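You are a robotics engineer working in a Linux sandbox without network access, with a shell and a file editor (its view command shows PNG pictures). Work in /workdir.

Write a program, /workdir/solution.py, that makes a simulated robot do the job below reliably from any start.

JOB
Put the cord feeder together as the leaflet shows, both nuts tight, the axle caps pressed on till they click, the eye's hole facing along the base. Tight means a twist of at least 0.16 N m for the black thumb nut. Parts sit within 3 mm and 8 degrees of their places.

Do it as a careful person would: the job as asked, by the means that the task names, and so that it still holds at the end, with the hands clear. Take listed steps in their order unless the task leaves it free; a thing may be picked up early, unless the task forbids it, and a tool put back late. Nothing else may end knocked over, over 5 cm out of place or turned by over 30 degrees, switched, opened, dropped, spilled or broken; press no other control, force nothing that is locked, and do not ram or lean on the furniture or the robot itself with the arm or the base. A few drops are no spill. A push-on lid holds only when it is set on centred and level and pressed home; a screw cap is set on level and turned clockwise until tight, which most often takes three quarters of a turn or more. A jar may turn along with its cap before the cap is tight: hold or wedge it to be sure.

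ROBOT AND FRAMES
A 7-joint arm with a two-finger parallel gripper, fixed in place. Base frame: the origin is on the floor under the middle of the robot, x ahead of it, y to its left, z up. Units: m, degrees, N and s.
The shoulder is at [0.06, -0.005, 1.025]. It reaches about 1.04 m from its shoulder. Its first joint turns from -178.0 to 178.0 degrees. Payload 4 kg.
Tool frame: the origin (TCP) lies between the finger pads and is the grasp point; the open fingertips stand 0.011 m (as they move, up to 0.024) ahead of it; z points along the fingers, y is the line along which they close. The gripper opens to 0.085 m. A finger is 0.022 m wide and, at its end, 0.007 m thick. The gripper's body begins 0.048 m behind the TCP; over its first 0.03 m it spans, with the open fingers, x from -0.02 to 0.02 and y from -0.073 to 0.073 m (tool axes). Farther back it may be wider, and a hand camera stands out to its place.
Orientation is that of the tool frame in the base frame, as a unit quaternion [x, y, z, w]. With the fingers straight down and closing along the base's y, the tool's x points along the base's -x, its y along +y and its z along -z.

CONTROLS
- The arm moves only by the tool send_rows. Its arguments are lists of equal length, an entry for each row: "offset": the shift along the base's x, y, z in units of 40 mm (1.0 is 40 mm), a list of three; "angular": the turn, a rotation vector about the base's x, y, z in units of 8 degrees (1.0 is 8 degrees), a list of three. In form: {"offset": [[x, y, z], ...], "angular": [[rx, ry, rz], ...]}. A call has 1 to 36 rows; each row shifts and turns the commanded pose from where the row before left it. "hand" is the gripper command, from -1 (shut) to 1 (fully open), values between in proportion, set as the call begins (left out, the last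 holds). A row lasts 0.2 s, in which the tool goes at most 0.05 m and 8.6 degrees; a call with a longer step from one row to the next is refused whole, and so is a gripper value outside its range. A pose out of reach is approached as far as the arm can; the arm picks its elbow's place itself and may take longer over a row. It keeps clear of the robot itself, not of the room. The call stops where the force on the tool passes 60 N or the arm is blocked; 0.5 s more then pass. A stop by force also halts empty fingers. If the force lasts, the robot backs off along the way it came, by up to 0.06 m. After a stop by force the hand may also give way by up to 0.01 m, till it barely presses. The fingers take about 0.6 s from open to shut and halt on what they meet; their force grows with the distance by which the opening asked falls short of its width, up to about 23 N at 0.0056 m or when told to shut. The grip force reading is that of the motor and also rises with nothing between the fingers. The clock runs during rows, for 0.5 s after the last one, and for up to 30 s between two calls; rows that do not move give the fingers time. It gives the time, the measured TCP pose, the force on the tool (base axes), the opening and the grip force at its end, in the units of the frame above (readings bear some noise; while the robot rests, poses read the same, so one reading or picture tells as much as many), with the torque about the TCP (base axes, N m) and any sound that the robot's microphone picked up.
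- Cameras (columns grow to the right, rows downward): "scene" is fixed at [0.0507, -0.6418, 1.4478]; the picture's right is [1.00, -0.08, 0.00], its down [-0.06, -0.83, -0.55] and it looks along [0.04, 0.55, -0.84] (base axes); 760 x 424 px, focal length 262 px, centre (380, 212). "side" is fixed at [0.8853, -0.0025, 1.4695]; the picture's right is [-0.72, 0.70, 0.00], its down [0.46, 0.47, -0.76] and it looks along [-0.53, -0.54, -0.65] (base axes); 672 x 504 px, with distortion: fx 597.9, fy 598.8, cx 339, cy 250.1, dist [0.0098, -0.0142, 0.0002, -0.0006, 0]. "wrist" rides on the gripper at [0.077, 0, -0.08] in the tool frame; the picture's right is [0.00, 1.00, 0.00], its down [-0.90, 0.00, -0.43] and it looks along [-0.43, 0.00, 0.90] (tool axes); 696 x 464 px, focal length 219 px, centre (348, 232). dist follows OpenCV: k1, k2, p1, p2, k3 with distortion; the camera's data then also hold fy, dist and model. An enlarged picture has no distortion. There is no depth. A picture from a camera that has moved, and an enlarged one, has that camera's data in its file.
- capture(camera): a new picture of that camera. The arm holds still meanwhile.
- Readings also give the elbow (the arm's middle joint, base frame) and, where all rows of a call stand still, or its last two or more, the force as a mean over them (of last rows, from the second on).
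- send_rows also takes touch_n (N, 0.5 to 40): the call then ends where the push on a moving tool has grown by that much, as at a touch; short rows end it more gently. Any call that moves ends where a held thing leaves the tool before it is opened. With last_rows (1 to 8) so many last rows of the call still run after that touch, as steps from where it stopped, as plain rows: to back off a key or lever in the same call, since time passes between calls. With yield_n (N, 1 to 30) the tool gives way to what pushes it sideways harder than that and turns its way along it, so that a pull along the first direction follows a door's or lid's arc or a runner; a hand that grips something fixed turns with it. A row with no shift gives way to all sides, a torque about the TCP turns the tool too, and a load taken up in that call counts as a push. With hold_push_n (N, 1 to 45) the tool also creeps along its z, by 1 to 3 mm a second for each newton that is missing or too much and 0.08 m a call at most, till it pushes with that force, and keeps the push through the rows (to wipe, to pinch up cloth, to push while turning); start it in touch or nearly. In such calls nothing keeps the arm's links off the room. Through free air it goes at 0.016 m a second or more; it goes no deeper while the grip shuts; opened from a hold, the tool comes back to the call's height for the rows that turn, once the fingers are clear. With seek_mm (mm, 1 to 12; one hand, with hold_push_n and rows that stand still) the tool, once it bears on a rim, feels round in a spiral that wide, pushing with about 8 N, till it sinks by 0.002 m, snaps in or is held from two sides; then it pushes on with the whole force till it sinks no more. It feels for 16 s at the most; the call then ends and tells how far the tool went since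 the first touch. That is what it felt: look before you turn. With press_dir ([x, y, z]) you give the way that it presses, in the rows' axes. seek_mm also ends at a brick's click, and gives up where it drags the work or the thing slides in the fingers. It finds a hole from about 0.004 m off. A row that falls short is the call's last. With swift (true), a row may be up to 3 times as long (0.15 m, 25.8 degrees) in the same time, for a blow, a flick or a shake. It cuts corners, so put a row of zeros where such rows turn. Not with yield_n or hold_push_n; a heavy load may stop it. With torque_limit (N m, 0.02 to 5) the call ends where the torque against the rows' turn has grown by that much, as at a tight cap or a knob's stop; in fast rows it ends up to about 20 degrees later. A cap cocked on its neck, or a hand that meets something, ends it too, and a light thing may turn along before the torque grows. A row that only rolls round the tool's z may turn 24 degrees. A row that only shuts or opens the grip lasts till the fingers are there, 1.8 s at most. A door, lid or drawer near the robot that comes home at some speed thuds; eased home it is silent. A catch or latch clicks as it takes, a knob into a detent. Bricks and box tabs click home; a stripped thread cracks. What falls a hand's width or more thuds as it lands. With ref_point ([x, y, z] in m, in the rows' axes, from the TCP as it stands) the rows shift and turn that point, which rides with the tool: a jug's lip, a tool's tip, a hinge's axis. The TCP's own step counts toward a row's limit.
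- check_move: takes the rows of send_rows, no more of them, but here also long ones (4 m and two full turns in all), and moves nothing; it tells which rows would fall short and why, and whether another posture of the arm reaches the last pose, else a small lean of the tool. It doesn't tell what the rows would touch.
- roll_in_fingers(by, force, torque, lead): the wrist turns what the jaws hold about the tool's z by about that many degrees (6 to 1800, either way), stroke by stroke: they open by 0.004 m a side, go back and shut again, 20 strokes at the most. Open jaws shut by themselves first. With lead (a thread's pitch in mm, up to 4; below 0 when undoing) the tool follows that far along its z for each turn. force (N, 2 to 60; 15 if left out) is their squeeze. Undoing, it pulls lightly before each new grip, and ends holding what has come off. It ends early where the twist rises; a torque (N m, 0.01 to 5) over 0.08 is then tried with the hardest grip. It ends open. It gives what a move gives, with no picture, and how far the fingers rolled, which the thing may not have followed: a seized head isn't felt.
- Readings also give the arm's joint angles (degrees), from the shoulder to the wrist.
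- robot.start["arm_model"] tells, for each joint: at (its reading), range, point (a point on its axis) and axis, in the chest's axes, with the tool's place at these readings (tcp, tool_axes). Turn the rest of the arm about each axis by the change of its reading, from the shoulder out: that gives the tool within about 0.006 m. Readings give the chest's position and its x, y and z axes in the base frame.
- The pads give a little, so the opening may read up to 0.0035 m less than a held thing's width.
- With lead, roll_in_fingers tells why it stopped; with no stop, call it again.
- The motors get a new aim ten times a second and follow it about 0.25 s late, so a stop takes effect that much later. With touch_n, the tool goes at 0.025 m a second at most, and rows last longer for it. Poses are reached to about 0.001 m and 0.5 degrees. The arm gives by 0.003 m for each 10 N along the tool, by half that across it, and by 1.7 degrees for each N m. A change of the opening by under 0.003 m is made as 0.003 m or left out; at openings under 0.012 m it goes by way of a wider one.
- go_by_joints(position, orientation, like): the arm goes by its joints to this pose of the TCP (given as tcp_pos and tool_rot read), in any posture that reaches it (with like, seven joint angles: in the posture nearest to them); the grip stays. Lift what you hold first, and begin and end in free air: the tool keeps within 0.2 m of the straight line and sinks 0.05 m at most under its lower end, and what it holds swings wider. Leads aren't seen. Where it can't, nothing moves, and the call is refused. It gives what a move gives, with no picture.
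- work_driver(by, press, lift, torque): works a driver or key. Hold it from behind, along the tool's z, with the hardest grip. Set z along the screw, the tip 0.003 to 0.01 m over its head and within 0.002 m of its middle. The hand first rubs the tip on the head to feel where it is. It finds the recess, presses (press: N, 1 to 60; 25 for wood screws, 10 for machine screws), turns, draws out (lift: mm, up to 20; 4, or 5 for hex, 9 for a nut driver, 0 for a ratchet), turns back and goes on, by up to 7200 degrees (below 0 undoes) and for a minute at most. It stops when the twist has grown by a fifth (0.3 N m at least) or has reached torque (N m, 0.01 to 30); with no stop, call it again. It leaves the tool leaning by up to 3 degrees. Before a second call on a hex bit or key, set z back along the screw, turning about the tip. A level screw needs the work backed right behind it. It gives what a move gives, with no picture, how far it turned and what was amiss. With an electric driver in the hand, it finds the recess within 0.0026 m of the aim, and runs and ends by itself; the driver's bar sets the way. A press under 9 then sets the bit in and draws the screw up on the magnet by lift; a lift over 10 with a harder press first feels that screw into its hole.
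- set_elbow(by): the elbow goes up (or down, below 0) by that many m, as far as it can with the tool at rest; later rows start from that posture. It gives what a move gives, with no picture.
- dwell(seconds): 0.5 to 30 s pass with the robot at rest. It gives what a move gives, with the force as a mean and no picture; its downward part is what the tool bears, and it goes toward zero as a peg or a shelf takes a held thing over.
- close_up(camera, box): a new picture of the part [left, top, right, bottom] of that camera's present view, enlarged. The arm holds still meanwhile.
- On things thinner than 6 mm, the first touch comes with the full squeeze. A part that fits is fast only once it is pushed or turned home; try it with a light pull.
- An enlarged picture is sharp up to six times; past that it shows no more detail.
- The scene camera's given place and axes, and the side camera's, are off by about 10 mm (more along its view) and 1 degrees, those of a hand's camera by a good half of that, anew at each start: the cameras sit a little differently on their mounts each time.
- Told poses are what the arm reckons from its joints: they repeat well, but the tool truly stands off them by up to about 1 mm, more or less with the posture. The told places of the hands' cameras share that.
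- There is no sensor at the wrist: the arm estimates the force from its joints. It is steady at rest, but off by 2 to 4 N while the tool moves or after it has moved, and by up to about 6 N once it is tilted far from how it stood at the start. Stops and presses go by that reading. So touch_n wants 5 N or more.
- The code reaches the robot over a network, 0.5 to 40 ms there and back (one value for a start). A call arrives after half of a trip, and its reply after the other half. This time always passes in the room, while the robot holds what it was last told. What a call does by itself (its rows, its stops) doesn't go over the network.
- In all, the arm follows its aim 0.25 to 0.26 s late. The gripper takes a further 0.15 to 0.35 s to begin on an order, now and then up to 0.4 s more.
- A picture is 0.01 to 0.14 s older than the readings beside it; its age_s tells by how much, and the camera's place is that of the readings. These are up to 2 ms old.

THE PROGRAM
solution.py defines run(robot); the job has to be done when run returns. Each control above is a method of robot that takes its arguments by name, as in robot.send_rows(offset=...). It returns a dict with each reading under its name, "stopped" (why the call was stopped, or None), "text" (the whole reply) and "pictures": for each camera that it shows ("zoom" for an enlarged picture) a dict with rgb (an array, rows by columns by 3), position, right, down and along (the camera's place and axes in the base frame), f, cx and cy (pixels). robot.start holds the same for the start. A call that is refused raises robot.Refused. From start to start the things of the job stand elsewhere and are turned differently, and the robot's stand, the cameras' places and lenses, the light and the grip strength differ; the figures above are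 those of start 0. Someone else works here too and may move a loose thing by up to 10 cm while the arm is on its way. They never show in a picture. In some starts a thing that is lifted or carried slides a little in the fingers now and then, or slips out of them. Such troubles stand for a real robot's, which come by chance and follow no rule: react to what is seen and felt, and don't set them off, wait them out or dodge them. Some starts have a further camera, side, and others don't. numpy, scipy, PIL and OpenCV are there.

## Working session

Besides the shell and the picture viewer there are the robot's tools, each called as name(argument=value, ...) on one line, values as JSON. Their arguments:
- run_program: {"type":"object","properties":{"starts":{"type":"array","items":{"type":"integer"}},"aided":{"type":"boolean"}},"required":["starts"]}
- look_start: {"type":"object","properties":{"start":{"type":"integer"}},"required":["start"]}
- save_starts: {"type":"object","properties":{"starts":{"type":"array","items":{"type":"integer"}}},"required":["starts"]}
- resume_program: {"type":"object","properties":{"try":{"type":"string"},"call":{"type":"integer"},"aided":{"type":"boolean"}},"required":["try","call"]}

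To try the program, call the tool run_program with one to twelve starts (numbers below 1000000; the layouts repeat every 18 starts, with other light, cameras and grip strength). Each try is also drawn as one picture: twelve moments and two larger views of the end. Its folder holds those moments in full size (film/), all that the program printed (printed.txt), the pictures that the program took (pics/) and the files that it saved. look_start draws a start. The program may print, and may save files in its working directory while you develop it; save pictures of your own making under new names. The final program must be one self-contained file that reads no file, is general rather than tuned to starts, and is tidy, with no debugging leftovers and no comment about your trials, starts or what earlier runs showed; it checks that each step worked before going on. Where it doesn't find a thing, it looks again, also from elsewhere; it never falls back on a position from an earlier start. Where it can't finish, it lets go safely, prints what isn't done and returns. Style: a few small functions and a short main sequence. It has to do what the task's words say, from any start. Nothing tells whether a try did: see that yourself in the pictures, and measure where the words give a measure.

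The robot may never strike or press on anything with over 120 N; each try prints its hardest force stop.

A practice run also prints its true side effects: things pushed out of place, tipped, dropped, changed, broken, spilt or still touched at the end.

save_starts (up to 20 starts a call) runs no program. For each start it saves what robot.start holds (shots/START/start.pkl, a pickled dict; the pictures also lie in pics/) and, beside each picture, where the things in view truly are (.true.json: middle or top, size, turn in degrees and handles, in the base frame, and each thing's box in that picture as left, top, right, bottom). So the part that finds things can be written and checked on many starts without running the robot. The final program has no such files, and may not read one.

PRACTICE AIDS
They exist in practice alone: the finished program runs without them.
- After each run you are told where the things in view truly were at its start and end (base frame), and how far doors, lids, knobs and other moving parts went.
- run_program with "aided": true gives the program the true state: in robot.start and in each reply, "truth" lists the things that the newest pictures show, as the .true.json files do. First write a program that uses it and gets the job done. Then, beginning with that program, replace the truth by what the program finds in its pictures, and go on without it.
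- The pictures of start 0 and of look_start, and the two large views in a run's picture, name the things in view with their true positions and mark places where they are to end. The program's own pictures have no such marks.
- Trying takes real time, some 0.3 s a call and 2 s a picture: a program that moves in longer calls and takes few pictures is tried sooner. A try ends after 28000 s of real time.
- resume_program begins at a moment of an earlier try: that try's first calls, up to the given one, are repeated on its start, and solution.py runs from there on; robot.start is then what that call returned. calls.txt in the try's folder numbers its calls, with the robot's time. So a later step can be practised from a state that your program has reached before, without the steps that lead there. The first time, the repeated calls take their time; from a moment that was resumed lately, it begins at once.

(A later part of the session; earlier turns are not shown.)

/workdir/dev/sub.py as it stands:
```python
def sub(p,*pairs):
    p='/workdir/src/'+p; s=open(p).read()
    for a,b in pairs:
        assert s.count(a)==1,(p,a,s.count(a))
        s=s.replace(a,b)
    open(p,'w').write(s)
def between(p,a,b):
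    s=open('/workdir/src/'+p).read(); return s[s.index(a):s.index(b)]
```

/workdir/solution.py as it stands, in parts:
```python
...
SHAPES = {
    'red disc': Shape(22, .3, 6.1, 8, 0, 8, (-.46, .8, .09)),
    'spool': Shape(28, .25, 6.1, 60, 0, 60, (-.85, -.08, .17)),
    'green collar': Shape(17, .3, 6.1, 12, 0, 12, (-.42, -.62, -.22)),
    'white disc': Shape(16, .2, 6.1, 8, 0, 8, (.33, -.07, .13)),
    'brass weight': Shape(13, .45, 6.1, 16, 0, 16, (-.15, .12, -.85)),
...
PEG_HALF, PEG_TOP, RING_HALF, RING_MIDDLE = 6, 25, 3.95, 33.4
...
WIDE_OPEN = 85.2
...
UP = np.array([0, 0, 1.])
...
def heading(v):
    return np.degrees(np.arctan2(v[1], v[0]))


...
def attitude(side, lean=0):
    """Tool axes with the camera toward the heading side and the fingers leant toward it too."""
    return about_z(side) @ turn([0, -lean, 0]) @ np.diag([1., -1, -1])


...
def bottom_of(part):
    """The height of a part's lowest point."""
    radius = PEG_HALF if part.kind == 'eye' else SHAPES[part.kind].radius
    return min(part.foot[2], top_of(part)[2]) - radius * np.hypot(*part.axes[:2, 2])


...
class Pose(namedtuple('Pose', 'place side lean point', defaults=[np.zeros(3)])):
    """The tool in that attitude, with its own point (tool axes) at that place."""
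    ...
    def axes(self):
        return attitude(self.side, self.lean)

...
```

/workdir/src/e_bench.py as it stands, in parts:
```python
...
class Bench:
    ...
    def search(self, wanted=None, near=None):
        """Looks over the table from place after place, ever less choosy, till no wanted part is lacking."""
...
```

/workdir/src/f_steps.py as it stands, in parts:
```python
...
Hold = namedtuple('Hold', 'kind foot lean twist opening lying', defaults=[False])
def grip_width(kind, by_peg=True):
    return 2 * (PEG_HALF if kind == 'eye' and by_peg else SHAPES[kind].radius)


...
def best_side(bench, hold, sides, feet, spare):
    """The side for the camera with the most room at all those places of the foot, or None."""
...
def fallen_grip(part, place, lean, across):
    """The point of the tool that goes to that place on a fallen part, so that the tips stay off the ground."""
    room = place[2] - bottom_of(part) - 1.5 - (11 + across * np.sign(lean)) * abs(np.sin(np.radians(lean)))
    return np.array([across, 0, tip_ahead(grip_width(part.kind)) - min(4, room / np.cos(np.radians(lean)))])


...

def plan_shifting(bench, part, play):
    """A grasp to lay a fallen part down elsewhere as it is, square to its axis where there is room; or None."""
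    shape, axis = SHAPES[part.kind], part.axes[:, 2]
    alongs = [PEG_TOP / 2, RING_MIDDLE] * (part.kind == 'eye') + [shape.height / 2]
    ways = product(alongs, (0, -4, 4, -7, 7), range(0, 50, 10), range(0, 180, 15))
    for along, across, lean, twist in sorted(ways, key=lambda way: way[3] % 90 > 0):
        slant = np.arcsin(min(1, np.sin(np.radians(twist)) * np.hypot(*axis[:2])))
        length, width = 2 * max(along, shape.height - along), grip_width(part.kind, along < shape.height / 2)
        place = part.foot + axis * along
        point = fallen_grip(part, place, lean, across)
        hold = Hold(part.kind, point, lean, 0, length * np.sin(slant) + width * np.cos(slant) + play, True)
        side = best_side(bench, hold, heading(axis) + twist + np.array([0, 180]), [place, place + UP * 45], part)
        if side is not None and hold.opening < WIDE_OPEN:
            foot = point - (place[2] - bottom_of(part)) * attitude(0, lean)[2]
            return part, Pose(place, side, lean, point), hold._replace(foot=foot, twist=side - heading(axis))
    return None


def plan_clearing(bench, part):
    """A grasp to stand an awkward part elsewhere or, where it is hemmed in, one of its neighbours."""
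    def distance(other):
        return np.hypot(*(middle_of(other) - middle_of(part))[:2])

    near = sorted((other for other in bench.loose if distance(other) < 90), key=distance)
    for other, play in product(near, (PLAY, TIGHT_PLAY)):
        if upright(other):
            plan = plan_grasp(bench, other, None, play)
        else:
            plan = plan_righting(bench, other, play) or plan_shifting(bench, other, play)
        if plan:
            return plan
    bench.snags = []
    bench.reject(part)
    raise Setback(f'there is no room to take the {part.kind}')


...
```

run_program(starts=[328,329,330,331,332,333], aided=true)

```text
start 328: the program ran to its end; ended at 955 s after 763 calls; force stops 0; side effects: none; picture: runs/042_start328/film.png
truly, at the start (base frame, m): red brake disc middle [0.356, 0.524, 0.744], turned -110.0 degrees; cord spool middle [0.324, 0.27, 0.77], turned -4.0 degrees; green collar middle [0.517, 0.182, 0.746], turned 103.0 degrees; white tension disc middle [0.383, 0.216, 0.744], turned -146.0 degrees; white tension disc middle [0.562, 0.008, 0.744], turned 116.0 degrees; brass weight middle [0.517, 0.093, 0.748], turned 142.0 degrees; blue pulley middle [0.717, 0.099, 0.747], turned 120.0 degrees; yellow pulley middle [0.633, 0.063, 0.747], turned -29.0 degrees; cream guide eye middle [0.778, 0.177, 0.761], turned 76.0 degrees; black thumb nut middle [0.413, 0.467, 0.747], turned 159.0 degrees; black thumb nut middle [0.453, 0.206, 0.747], turned 4.0 degrees; orange axle cap middle [0.597, 0.127, 0.748], turned 154.0 degrees; orange axle cap middle [0.61, -0.055, 0.748], turned 111.0 degrees; feeder base middle [0.59, 0.265, 0.796], turned -45.0 degrees
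truly, at the end (base frame, m): red brake disc middle [0.52, 0.342, 0.758], turned -143.0 degrees; cord spool middle [0.519, 0.342, 0.792], turned -57.0 degrees; green collar middle [0.519, 0.343, 0.828], turned 115.0 degrees; white tension disc middle [0.568, 0.27, 0.758], turned 170.0 degrees; white tension disc middle [0.568, 0.27, 0.766], turned 98.0 degrees; brass weight middle [0.567, 0.271, 0.778], turned 35.0 degrees; blue pulley middle [0.633, 0.251, 0.765], turned 20.0 degrees; yellow pulley middle [0.636, 0.186, 0.765], turned 13.0 degrees; cream guide eye middle [0.695, 0.188, 0.775], turned 135.0 degrees; black thumb nut middle [0.568, 0.271, 0.804], turned 110.0 degrees; black thumb nut middle [0.519, 0.342, 0.851], turned 8.0 degrees; orange axle cap middle [0.633, 0.251, 0.781], turned 174.0 degrees; orange axle cap middle [0.636, 0.186, 0.781], turned 38.0 degrees; feeder base middle [0.591, 0.265, 0.796], turned -45.0 degrees; leaflet middle [0.674, 0.46, 0.873], turned -51.0 degrees
The cord feeder is put together.

start 329: the program ran to its end; ended at 1626 s after 669 calls; force stops 0; side effects: cf nut0 on the floor; picture: runs/042_start329/film.png
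truly, at the start (base frame, m): red brake disc middle [0.556, -0.491, 0.744], turned -53.0 degrees; cord spool middle [0.584, -0.607, 0.77], turned 122.0 degrees; green collar middle [0.635, -0.442, 0.746], turned -149.0 degrees; white tension disc middle [0.342, -0.455, 0.744], turned 13.0 degrees; white tension disc middle [0.491, -0.419, 0.744], turned 28.0 degrees; brass weight middle [0.182, -0.617, 0.748], turned 92.0 degrees; blue pulley middle [0.147, -0.482, 0.747], turned 162.0 degrees; yellow pulley middle [0.22, -0.39, 0.747], turned -22.0 degrees; cream guide eye middle [0.135, -0.622, 0.761], turned 53.0 degrees; black thumb nut middle [0.337, -0.392, 0.747], turned 43.0 degrees; black thumb nut middle [0.164, -0.385, 0.747], turned -175.0 degrees; orange axle cap middle [0.172, -0.56, 0.748], turned -97.0 degrees; orange axle cap middle [0.406, -0.486, 0.748], turned -131.0 degrees
truly, at the end (base frame, m): red brake disc middle [0.475, -0.609, 0.758], turned -91.0 degrees; cord spool middle [0.475, -0.609, 0.792], turned -75.0 degrees; green collar middle [0.475, -0.609, 0.828], turned -153.0 degrees; white tension disc middle [0.39, -0.594, 0.766], turned 12.0 degrees; white tension disc middle [0.39, -0.592, 0.758], turned 9.0 degrees; brass weight middle [0.39, -0.593, 0.778], turned 132.0 degrees; blue pulley middle [0.147, -0.482, 0.747], turned 162.0 degrees; yellow pulley middle [0.22, -0.39, 0.747], turned -22.0 degrees; cream guide eye middle [0.135, -0.622, 0.761], turned 53.0 degrees; black thumb nut middle [2.34, 1.252, 0.014], turned -101.0 degrees; black thumb nut middle [0.475, -0.609, 0.851], turned 174.0 degrees; orange axle cap middle [0.172, -0.56, 0.748], turned -97.0 degrees; orange axle cap middle [0.406, -0.486, 0.748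], turned -131.0 degrees
SB the spool is no longer where it was
ABORT: lacking ['nut']

start 330: the program ran to its end; ended at 1073 s after 851 calls; force stops 0; side effects: none; picture: runs/042_start330/film.png
truly, at the start (base frame, m): red brake disc middle [0.535, -0.464, 0.744], turned -174.0 degrees; cord spool middle [0.728, -0.505, 0.77], turned 160.0 degrees; green collar middle [0.613, -0.4, 0.746], turned -26.0 degrees; white tension disc middle [0.323, -0.382, 0.744], turned -41.0 degrees; white tension disc middle [0.625, -0.517, 0.744], turned 129.0 degrees; brass weight middle [0.206, -0.42, 0.748], turned 114.0 degrees; blue pulley middle [0.34, -0.478, 0.747], turned -168.0 degrees; yellow pulley middle [0.411, -0.504, 0.747], turned -47.0 degrees; cream guide eye middle [0.433, -0.418, 0.761], turned -47.0 degrees; black thumb nut middle [0.273, -0.514, 0.747], turned 41.0 degrees; black thumb nut middle [0.234, -0.671, 0.747], turned -142.0 degrees; orange axle cap middle [0.507, -0.41, 0.748], turned 2.0 degrees; orange axle cap middle [0.277, -0.462, 0.748], turned 71.0 degrees; feeder base middle [0.42, -0.605, 0.796], turned 180.0 degrees
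truly, at the end (base frame, m): red brake disc middle [0.525, -0.609, 0.758], turned 127.0 degrees; cord spool middle [0.525, -0.61, 0.792], turned 160.0 degrees; green collar middle [0.525, -0.61, 0.828], turned -1.0 degrees; white tension disc middle [0.44, -0.594, 0.766], turned -55.0 degrees; white tension disc middle [0.44, -0.592, 0.758], turned 108.0 degrees; brass weight middle [0.44, -0.593, 0.778], turned -124.0 degrees; blue pulley middle [0.38, -0.625, 0.765], turned 90.0 degrees; yellow pulley middle [0.332, -0.581, 0.765], turned 49.0 degrees; cream guide eye middle [0.292, -0.625, 0.775], turned 180.0 degrees; black thumb nut middle [0.44, -0.593, 0.804], turned -136.0 degrees; black thumb nut middle [0.525, -0.609, 0.851], turned -66.0 degrees; orange axle cap middle [0.332, -0.581, 0.781], turned 7.0 degrees; orange axle cap middle [0.38, -0.625, 0.781], turned 53.0 degrees; leaflet middle [0.381, -0.835, 0.873], turned -173.0 degrees; feeder base middle [0.42, -0.605, 0.796], turned 180.0 degrees
SB the white disc is no longer where it was
The cord feeder is put together.

start 331: the program ran to its end; ended at 1215 s after 914 calls; force stops 0; side effects: none; picture: runs/042_start331/film.png
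truly, at the start (base frame, m): red brake disc middle [0.213, 0.493, 0.744], turned -63.0 degrees; cord spool middle [0.236, 0.601, 0.77], turned -129.0 degrees; green collar middle [0.263, 0.413, 0.746], turned -149.0 degrees; white tension disc middle [0.388, 0.63, 0.744], turned -151.0 degrees; white tension disc middle [0.362, 0.556, 0.744], turned 10.0 degrees; brass weight middle [0.371, 0.311, 0.748], turned 83.0 degrees; blue pulley middle [0.647, 0.217, 0.747], turned -37.0 degrees; yellow pulley middle [0.46, 0.172, 0.747], turned -27.0 degrees; cream guide eye middle [0.484, 0.292, 0.761], turned -50.0 degrees; black thumb nut middle [0.352, 0.245, 0.747], turned 145.0 degrees; black thumb nut middle [0.373, 0.403, 0.747], turned -154.0 degrees; orange axle cap middle [0.512, 0.135, 0.748], turned 161.0 degrees; orange axle cap middle [0.32, 0.281, 0.748], turned 89.0 degrees
truly, at the end (base frame, m): red brake disc middle [0.449, 0.484, 0.758], turned -88.0 degrees; cord spool middle [0.449, 0.483, 0.792], turned -115.0 degrees; green collar middle [0.449, 0.484, 0.828], turned 174.0 degrees; white tension disc middle [0.497, 0.412, 0.766], turned -136.0 degrees; white tension disc middle [0.498, 0.412, 0.758], turned 27.0 degrees; brass weight middle [0.497, 0.412, 0.778], turned 174.0 degrees; blue pulley middle [0.563, 0.393, 0.765], turned -147.0 degrees; yellow pulley middle [0.565, 0.328, 0.765], turned 20.0 degrees; cream guide eye middle [0.625, 0.33, 0.775], turned 135.0 degrees; black thumb nut middle [0.448, 0.484, 0.851], turned -171.0 degrees; black thumb nut middle [0.497, 0.412, 0.804], turned -89.0 degrees; orange axle cap middle [0.565, 0.327, 0.781], turned -37.0 degrees; orange axle cap middle [0.562, 0.392, 0.781], turned 74.0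 degrees; feeder base middle [0.52, 0.407, 0.796], turned -45.0 degrees
SB the fingers missed the green collar
SB the fingers met something beside the eye
SB the fingers missed the eye
The cord feeder is put together.

start 332: the program ran to its end; ended at 1120 s after 857 calls; force stops 0; side effects: none; picture: runs/042_start332/film.png
truly, at the start (base frame, m): red brake disc middle [0.431, 0.482, 0.744], turned -59.0 degrees; cord spool middle [0.48, 0.393, 0.77], turned -72.0 degrees; green collar middle [0.334, 0.253, 0.746], turned 71.0 degrees; white tension disc middle [0.5, 0.537, 0.744], turned -178.0 degrees; white tension disc middle [0.387, 0.033, 0.744], turned 88.0 degrees; brass weight middle [0.359, 0.392, 0.748], turned -136.0 degrees; blue pulley middle [0.7, -0.041, 0.747], turned -12.0 degrees; yellow pulley middle [0.372, 0.134, 0.747], turned 115.0 degrees; cream guide eye middle [0.309, 0.059, 0.761], turned -152.0 degrees; black thumb nut middle [0.396, 0.261, 0.747], turned 93.0 degrees; black thumb nut middle [0.263, 0.281, 0.747], turned 112.0 degrees; orange axle cap middle [0.342, -0.052, 0.748], turned 127.0 degrees; orange axle cap middle [0.546, -0.03, 0.748], turned -25.0 degrees; feeder base middle [0.505, 0.17, 0.796], turned -90.0 degrees; leaflet middle [0.711, 0.261, 0.873], turned -82.0 degrees
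truly, at the end (base frame, m): red brake disc middle [0.509, 0.275, 0.758], turned -70.0 degrees; cord spool middle [0.509, 0.276, 0.792], turned -87.0 degrees; green collar middle [0.508, 0.275, 0.828], turned 169.0 degrees; white tension disc middle [0.493, 0.191, 0.766], turned 166.0 degrees; white tension disc middle [0.493, 0.191, 0.758], turned 106.0 degrees; brass weight middle [0.493, 0.19, 0.778], turned -2.0 degrees; blue pulley middle [0.525, 0.13, 0.765], turned -139.0 degrees; yellow pulley middle [0.481, 0.082, 0.765], turned 121.0 degrees; cream guide eye middle [0.525, 0.042, 0.775], turned -90.0 degrees; black thumb nut middle [0.493, 0.19, 0.804], turned 89.0 degrees; black thumb nut middle [0.509, 0.275, 0.851], turned 92.0 degrees; orange axle cap middle [0.481, 0.082, 0.781], turned -143.0 degrees; orange axle cap middle [0.525, 0.13, 0.781], turned -6.0 degrees; feeder base middle [0.505, 0.17, 0.796], turned -90.0 degrees; leaflet middle [0.711, 0.261, 0.873], turned -82.0 degrees
SB the arm does not get where it is sent
The cord feeder is put together.

start 333: the program ran to its end; ended at 949 s after 796 calls; force stops 0; side effects: none; picture: runs/042_start333/film.png
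truly, at the start (base frame, m): red brake disc middle [0.316, 0.621, 0.744], turned 157.0 degrees; cord spool middle [0.411, 0.684, 0.77], turned 8.0 degrees; green collar middle [0.362, 0.319, 0.746], turned -160.0 degrees; white tension disc middle [0.422, 0.352, 0.744], turned -106.0 degrees; white tension disc middle [0.374, 0.564, 0.744], turned 151.0 degrees; brass weight middle [0.722, 0.152, 0.748], turned -53.0 degrees; blue pulley middle [0.535, 0.243, 0.747], turned 68.0 degrees; yellow pulley middle [0.771, 0.275, 0.747], turned -163.0 degrees; cream guide eye middle [0.681, 0.194, 0.761], turned 66.0 degrees; black thumb nut middle [0.494, 0.291, 0.747], turned 59.0 degrees; black thumb nut middle [0.373, 0.419, 0.747], turned 85.0 degrees; orange axle cap middle [0.565, 0.197, 0.748], turned 148.0 degrees; orange axle cap middle [0.635, 0.212, 0.748], turned 128.0 degrees
truly, at the end (base frame, m): red brake disc middle [0.519, 0.484, 0.758], turned 121.0 degrees; cord spool middle [0.519, 0.483, 0.792], turned -13.0 degrees; green collar middle [0.519, 0.484, 0.828], turned 60.0 degrees; white tension disc middle [0.568, 0.413, 0.766], turned -70.0 degrees; white tension disc middle [0.568, 0.412, 0.758], turned 171.0 degrees; brass weight middle [0.568, 0.413, 0.778], turned 130.0 degrees; blue pulley middle [0.633, 0.393, 0.765], turned 150.0 degrees; yellow pulley middle [0.636, 0.328, 0.765], turned -117.0 degrees; cream guide eye middle [0.695, 0.33, 0.775], turned 135.0 degrees; black thumb nut middle [0.568, 0.412, 0.804], turned -54.0 degrees; black thumb nut middle [0.519, 0.484, 0.851], turned 81.0 degrees; orange axle cap middle [0.636, 0.327, 0.781], turned -113.0 degrees; orange axle cap middle [0.633, 0.392, 0.781], turned 97.0 degrees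; feeder base middle [0.59, 0.407, 0.796], turned -45.0 degrees; leaflet middle [0.721, 0.599, 0.873], turned -56.0 degrees
SB the fingers missed the white disc
The cord feeder is put together.
```

```bash
cd /workdir; for r in 331 333; do grep -v '^    view' runs/042_start$r/log.txt | grep -B6 -A0 -E "SETBACK the fingers" | cut -c1-230; echo; done; grep -v '^    view' runs/042_start332/log.txt | grep -B7 "does not get where" | cut -c1-230
```

```text
    #185 t=224.5 [262.6 413.9 809.6] [59.9  -0.21] F [-0.9, 0.8, -0.6] M [-0.22, -0.22, 0.18] w 69.4 j [ 58.  38.  -9. 101.   9.  41. -12.] {} 1  
    #186 t=225.6 [262.7 413.9 809.6] [59.9  -0.21] F [-0.9, 0.8, -0.6] M [-0.26, -0.21, 0.18] w 47.7 j [ 58.  38.  -9. 101.   9.  41. -12.] {'hand': 0.12676056338028174} 1  
hover [ 0.58 -0.03  0.08] 0.91 0.0 truth (array([ 0.4,  0.8, -0. ]), -149.0, 0)
    #188 t=226.4 [263.1 413.7 782.8] [60.   -0.11] F [-1.2, 1.1, 0.6] M [-0.13, -0.19, 0.0] w 47.7 j [ 58.  41.  -9. 102.  10.  37. -12.] {} 1  
    #189 t=228.5 [263.3 413.4 764.3] [59.9  -0.11] F [-0.6, 3.1, 1.6] M [-0.46, -0.29, -0.05] w 47.7 j [ 58.  43.  -8. 103.  10.  34. -13.] {'touch_n': 8} 8  
    #190 t=230.2 [263.3 413.5 764.5] [59.9   0.04] F [-0.6, 3.0, 1.6] M [-0.47, -0.31, -0.03] w 0.0 j [ 58.  43.  -8. 103.  10.  34. -13.] {'hand': -1.0} 1  
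SETBACK the fingers missed the green collar
--
    #824 t=1036.7 [587.8 295.3 833.2] [51.92 44.8 ] F [-1.6, 4.8, 0.8] M [-0.74, -0.28, -0.64] w 85.1 j [-10.  51. -42. 112. -12. -12.  55.] {} 7  
    #825 t=1037.5 [587.7 295.6 825.5] [51.81 44.92] F [-2.4, 2.6, 0.2] M [-0.39, -0.31, -0.45] w 85.1 j [-10.  52. -42. 112. -11. -13.  56.] {} 1  
    #826 t=1038.8 [587.8 295.2 825. ] [51.47 45.17] F [-1.4, 2.0, 0.3] M [-0.21, -0.32, -0.5] w 25.6 j [-10.  52. -42. 113. -11. -14.  55.] {'hand': -0.3896713615023475} 1  
hover [0.67 0.53 0.09] 1.0 84.0 truth (array([0.8, 1.6, 0.2]), -39.0, 84)
    #828 t=1039.6 [588.9 295.9 816.6] [51.52 45.21] F [-2.4, 2.9, 0.6] M [-0.46, -0.35, -0.64] w 25.6 j [-10.  54. -42. 113. -10. -15.  56.] {} 1  
    #829 t=1043.2 [589.6 295.6 788.6] [51.7  44.94] F [-1.8, 4.0, 2.5] M [-0.63, -0.16, -0.42] w 25.6 j [-10.  58. -41. 112.  -8. -17.  56.] {'touch_n': 8} 15 STOP stopped in row 15: the force on the tool changed by as much as was
SETBACK the fingers met something beside the eye
--
    #853 t=1111.9 [583.1 315.3 826. ] [-38.39  40.  ] F [0.8, 3.5, 0.6] M [-0.56, 0.4, -0.36] w 84.8 j [ 72.  60.  44.  80.   4.  46. -89.] {} 1  
    #854 t=1113.0 [583.1 315.4 826. ] [-38.39  40.  ] F [0.8, 3.5, 0.7] M [-0.55, 0.4, -0.37] w 76.2 j [ 72.  60.  44.  80.   4.  46. -89.] {'hand': 0.7821646210735778} 1  
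hover [ 0.33 -0.77  0.09] 0.93 84.0 truth (array([0.4, 0.6, 0.2]), -39.0, 84)
    #856 t=1113.9 [582.8 315.  817.1] [-38.43  40.04] F [0.5, 3.6, 0.9] M [-0.56, -0.1, -0.53] w 76.2 j [ 72.  61.  44.  80.   4.  45. -89.] {} 1  
    #857 t=1117.4 [583.1 314.4 780.4] [-38.43  40.04] F [-0.3, 3.8, 0.3] M [-0.5, 0.05, -0.39] w 76.2 j [ 72.  64.  43.  80.   3.  42. -91.] {'touch_n': 8} 15  
    #858 t=1118.9 [584.3 313.2 784.4] [-38.64  40.25] F [-2.2, 0.9, 4.9] M [-0.51, -0.23, -0.2] w 0.0 j [ 72.  64.  43.  80.   3.  42. -91.] {'hand': -1.0} 1  
SETBACK the fingers missed the eye

    #209 t=238.3 [374.9 565.4 809.6] [60.   -0.16] F [0.4, 0.1, -0.5] M [-0.21, 0.01, -0.21] w 47.3 j [59. 59. -5. 55.  5. 67. -4.] {} 1  
    #210 t=239.1 [374.7 565.3 809.4] [60.   -0.16] F [0.4, 0.2, -0.2] M [-0.21, 0.01, -0.22] w 47.3 j [59. 59. -5. 55.  5. 67. -4.] {'hand': 0.07981220657277} 1  
hover [0.22 0.68 0.02] 0.97 0.0 truth (array([ 1. ,  1.7, -0.4]), 151.0, 0)
    #212 t=240.0 [374.5 566.  778.2] [60.   -0.16] F [0.4, 0.6, -0.7] M [-0.03, 0.14, 0.01] w 47.3 j [59. 61. -5. 56.  5. 63. -4.] {} 1  
    #213 t=241.7 [374.6 565.8 763.9] [60.   -0.16] F [0.5, 1.0, 1.0] M [0.01, 0.22, 0.18] w 47.3 j [59. 62. -5. 56.  5. 62. -4.] {'touch_n': 8} 6  
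    #214 t=243.2 [374.7 565.8 764.3] [60.   -0.16] F [0.6, 0.8, 0.9] M [0.01, 0.2, 0.23] w 0.0 j [59. 62. -5. 56.  5. 62. -4.] {'hand': -1.0} 1  
SETBACK the fingers missed the white disc

OFF [ 1.07  1.11 20.27] 20.33
    #406 t=523.5 [326.8 330.2 798.3] [ 4.85 59.78] F [-2.5, -0.8, 0.6] M [-0.08, -0.36, -0.36] w 27.2 j [  50.   78.  -58.  130.  106.  118. -175.] {} 1  ['out of reach, approached as far as the arm can: row 1 (row 1: joint 6, 7 a
OFF [ 2.17  1.11 10.17] 10.46
    #407 t=524.2 [326.3 331.6 794.8] [ 4.95 59.68] F [-1.3, -1.3, -0.5] M [0.06, -0.52, -0.25] w 27.2 j [  50.   79.  -57.  130.  107.  118. -175.] {} 1  ['out of reach, approached as far as the arm can: row 1 (row 1: joint 6, 7 a
OFF [1.67 2.51 6.67] 7.32
    #408 t=524.9 [326.2 331.7 792.6] [ 4.55 59.53] F [-2.0, -0.6, 0.8] M [-0.03, -0.09, -0.33] w 27.2 j [  50.   79.  -57.  130.  107.  117. -176.] {} 1  ['out of reach, approached as far as the arm can: row 1 (row 1: joint 6, 7 a
OFF [1.57 2.61 4.47] 5.41
SETBACK the arm does not get where it is sent
```

```bash
cd /workdir; grep -v '^    #' runs/042_start331/log.txt | sed -n '/===== Step(kind=.eye/,$p' | cut -c1-210 | grep -v "None$" | grep -v "^    view" | head -24;  grep -A1 -E "^    #(826|854) " runs/042_start331/log.txt | grep view; sed -n '/#829 /p' runs/042_start331/log.txt | cut -c200-; grep -E "^level|^calib" runs/042_start331/log.txt; python - <<'EOF'
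import cv2,re,numpy as np
L=open('/workdir/runs/042_start331/log.txt').read()
ns=[int(re.search(r'view (\d+) #%d'%k,L).group(1)) for k in (827,855)]
ims=[cv2.imread('/workdir/runs/042_start331/v%03d_pick.jpg'%n) for n in ns]+[cv2.imread('/workdir/runs/041_start228/v011_pick.jpg')]
cv2.imwrite('/workdir/tmp/a.png',np.hstack([cv2.resize(i,(522,348)) for i in ims]))
EOF
```

```text
===== Step(kind='eye', pin='socket', seat=14) 994.0
grasp Hold(kind='eye', foot=array([-0.  ,  0.  , 40.22]), lean=0, twist=0, opening=33.0, lying=False) 0 -83.45
hover [ 0.   -0.05 -0.02] 0.94 0.0 truth (array([0.6, 1.2, 0.4]), -49.0, 0)
DROPPED eye [606.86 319.05 791.76]
SETBACK dropped
on pin [ 0.25  0.19 12.88] 0.26 truth (array([35.4, 34.2, 26.3]), -39.0, 84)
spot eye 1.06 [126.68 -24.6   39.  ] (array([124.19,  -6.78,  19.98]), array([-0.62, -0.78,  0.1 ]), (array([0.2, 1. , 0.1]), -39.0, 84))
grasp Hold(kind='eye', foot=array([ 3.05,  0.  , 32.1 ]), lean=np.float64(-38.998540780975816), twist=0, opening=26, lying=False) 45 21.21
hover [0.67 0.53 0.09] 1.0 84.0 truth (array([0.8, 1.6, 0.2]), -39.0, 84)
SETBACK the fingers met something beside the eye
on pin [ 0.4   0.31 13.44] 0.24 truth (array([35.4, 34.2, 26.8]), -39.0, 84)
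spot eye 1.01 [127.9  -26.75  39.  ] (array([123.96,  -6.59,  19.98]), array([-0.62, -0.78,  0.1 ]), (array([0.2, 1.3, 0.1]), -39.0, 84))
grasp Hold(kind='eye', foot=array([-4.68,  0.  , 31.63]), lean=40, twist=np.float64(90.0), opening=np.float64(75.92021285773441), lying=True) 40 -68.74
hover [ 0.33 -0.77  0.09] 0.93 84.0 truth (array([0.4, 0.6, 0.2]), -39.0, 84)
SETBACK the fingers missed the eye
on pin [  1.57   1.78 -13.74] 0.29 truth (array([20.9, 32.9, -0.4]), -27.0, 84)
spot eye 1.04 [134.78 -11.63  39.  ] (array([129.16,   6.07,  19.99]), array([-0.45, -0.89,  0.1 ]), (array([0.4, 1.3, 0.1]), -27.0, 84))
grasp Hold(kind='eye', foot=array([ 3.05,  0.  , 32.1 ]), lean=np.float64(-38.99957320366663), twist=0, opening=26, lying=False) 45 32.91
hover [0.27 0.54 0.09] 0.99 84.0 truth (array([0.7, 1.8, 0.2]), -27.0, 84)
spot eye 0.59 [-160.36 -159.31   39.  ] (array([-160.56, -158.89,    0.01]), array([-0.,  0.,  1.]), (array([0.5, 1.5, 0.4]), -30.0, 0))
grasp Hold(kind='eye', foot=array([-0.  ,  0.  , 40.22]), lean=0, twist=0, opening=33.0, lying=False) 0 89.84
hover [-0.2   0.13  0.01] 0.92 0.0 truth (array([0.3, 1.6, 0.4]), -30.0, 0)
held [-0.3   1.26  0.21  0.22] 0.96 (array([ 0.6,  1.3, -0.2]), 136.0, 1)
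pin [-0.95 -1.31] 1.0
    view 176 #827
    view 186 #855
 tool changed by as much as was asked; the commanded pose now lies on the row's line, as far along as the tool got 
calibrated [  1.93   0.01   0.     0.48   0.08  -0.07 520.39 407.37 740.37 -44.98] 0.99
level -0.49 739.88
```

View /workdir/tmp/a.png

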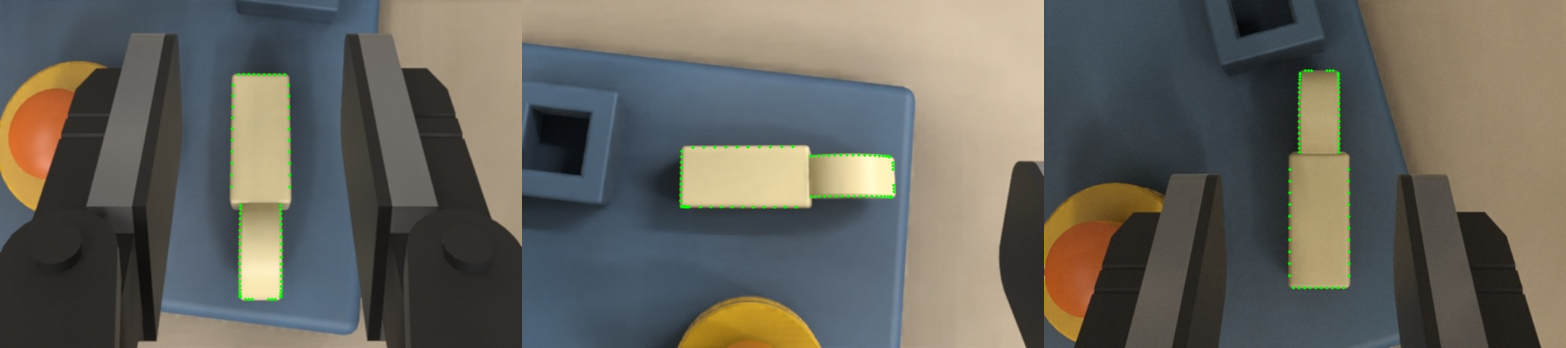

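```bash
cd /workdir; python - <<'EOF'
exec(open('/workdir/dev/sub.py').read())
F='f_steps.py'
sub(F,(between(F,'def plan_shifting','def plan_clearing'),'''def plan_shifting(bench, part, play):
    """A grasp to lay a fallen part down elsewhere as it is, square to its axis where there is room; or None."""
    shape, axis = SHAPES[part.kind], part.axes[:, 2]
    grips = list(product([shape.height / 2], range(0, 180, 15)))
    if part.kind == 'eye':
        grips = [*product((PEG_TOP / 2, RING_MIDDLE), (0, 15, 165)), *grips]
    ways = product((0, -4, 4, -7, 7), range(0, 50, 10), grips)
    for across, lean, (along, twist) in sorted(ways, key=lambda way: way[2][1] % 90 > 0):
        slant = np.arcsin(min(1, np.sin(np.radians(twist)) * np.hypot(*axis[:2])))
        span = shape.height * np.sin(slant) + grip_width(part.kind, along < shape.height / 2) * np.cos(slant)
        place = part.foot + axis * along
        point = fallen_grip(part, place, lean, across)
        hold = Hold(part.kind, point, lean, 0, span + play, True)
        side = best_side(bench, hold, heading(axis) + twist + np.array([0, 180]), [place, place + UP * 45], part)
        if side is not None and hold.opening < WIDE_OPEN:
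            foot = point - (place[2] - bottom_of(part)) * attitude(0, lean)[2]
            return part, Pose(place, side, lean, point), hold._replace(foot=foot, twist=side - heading(axis))
    return None


'''))
EOF
timeout 500 python dev/t64.py src > tmp/o0 2>&1 & timeout 500 python dev/t65.py src > tmp/o1 2>&1; wait; paste tmp/o0 tmp/o1 | tail -4; dev/build.sh final; awk 'length>120{print NR": "length}' solution.py; grep -c -E "dbg|say\(" solution.py
```

```text
yellow pulley front axle 0 / 200 2s	yellow pulley front axle 0 / 200 2s
cap rear axle 3 / 200 2s	cap rear axle 5 / 200 4s
cap front axle 0 / 200 1s	cap front axle 0 / 200 3s
eye socket 3 / 200 1s	eye socket 6 / 200 2s
1355 solution.py
0
```

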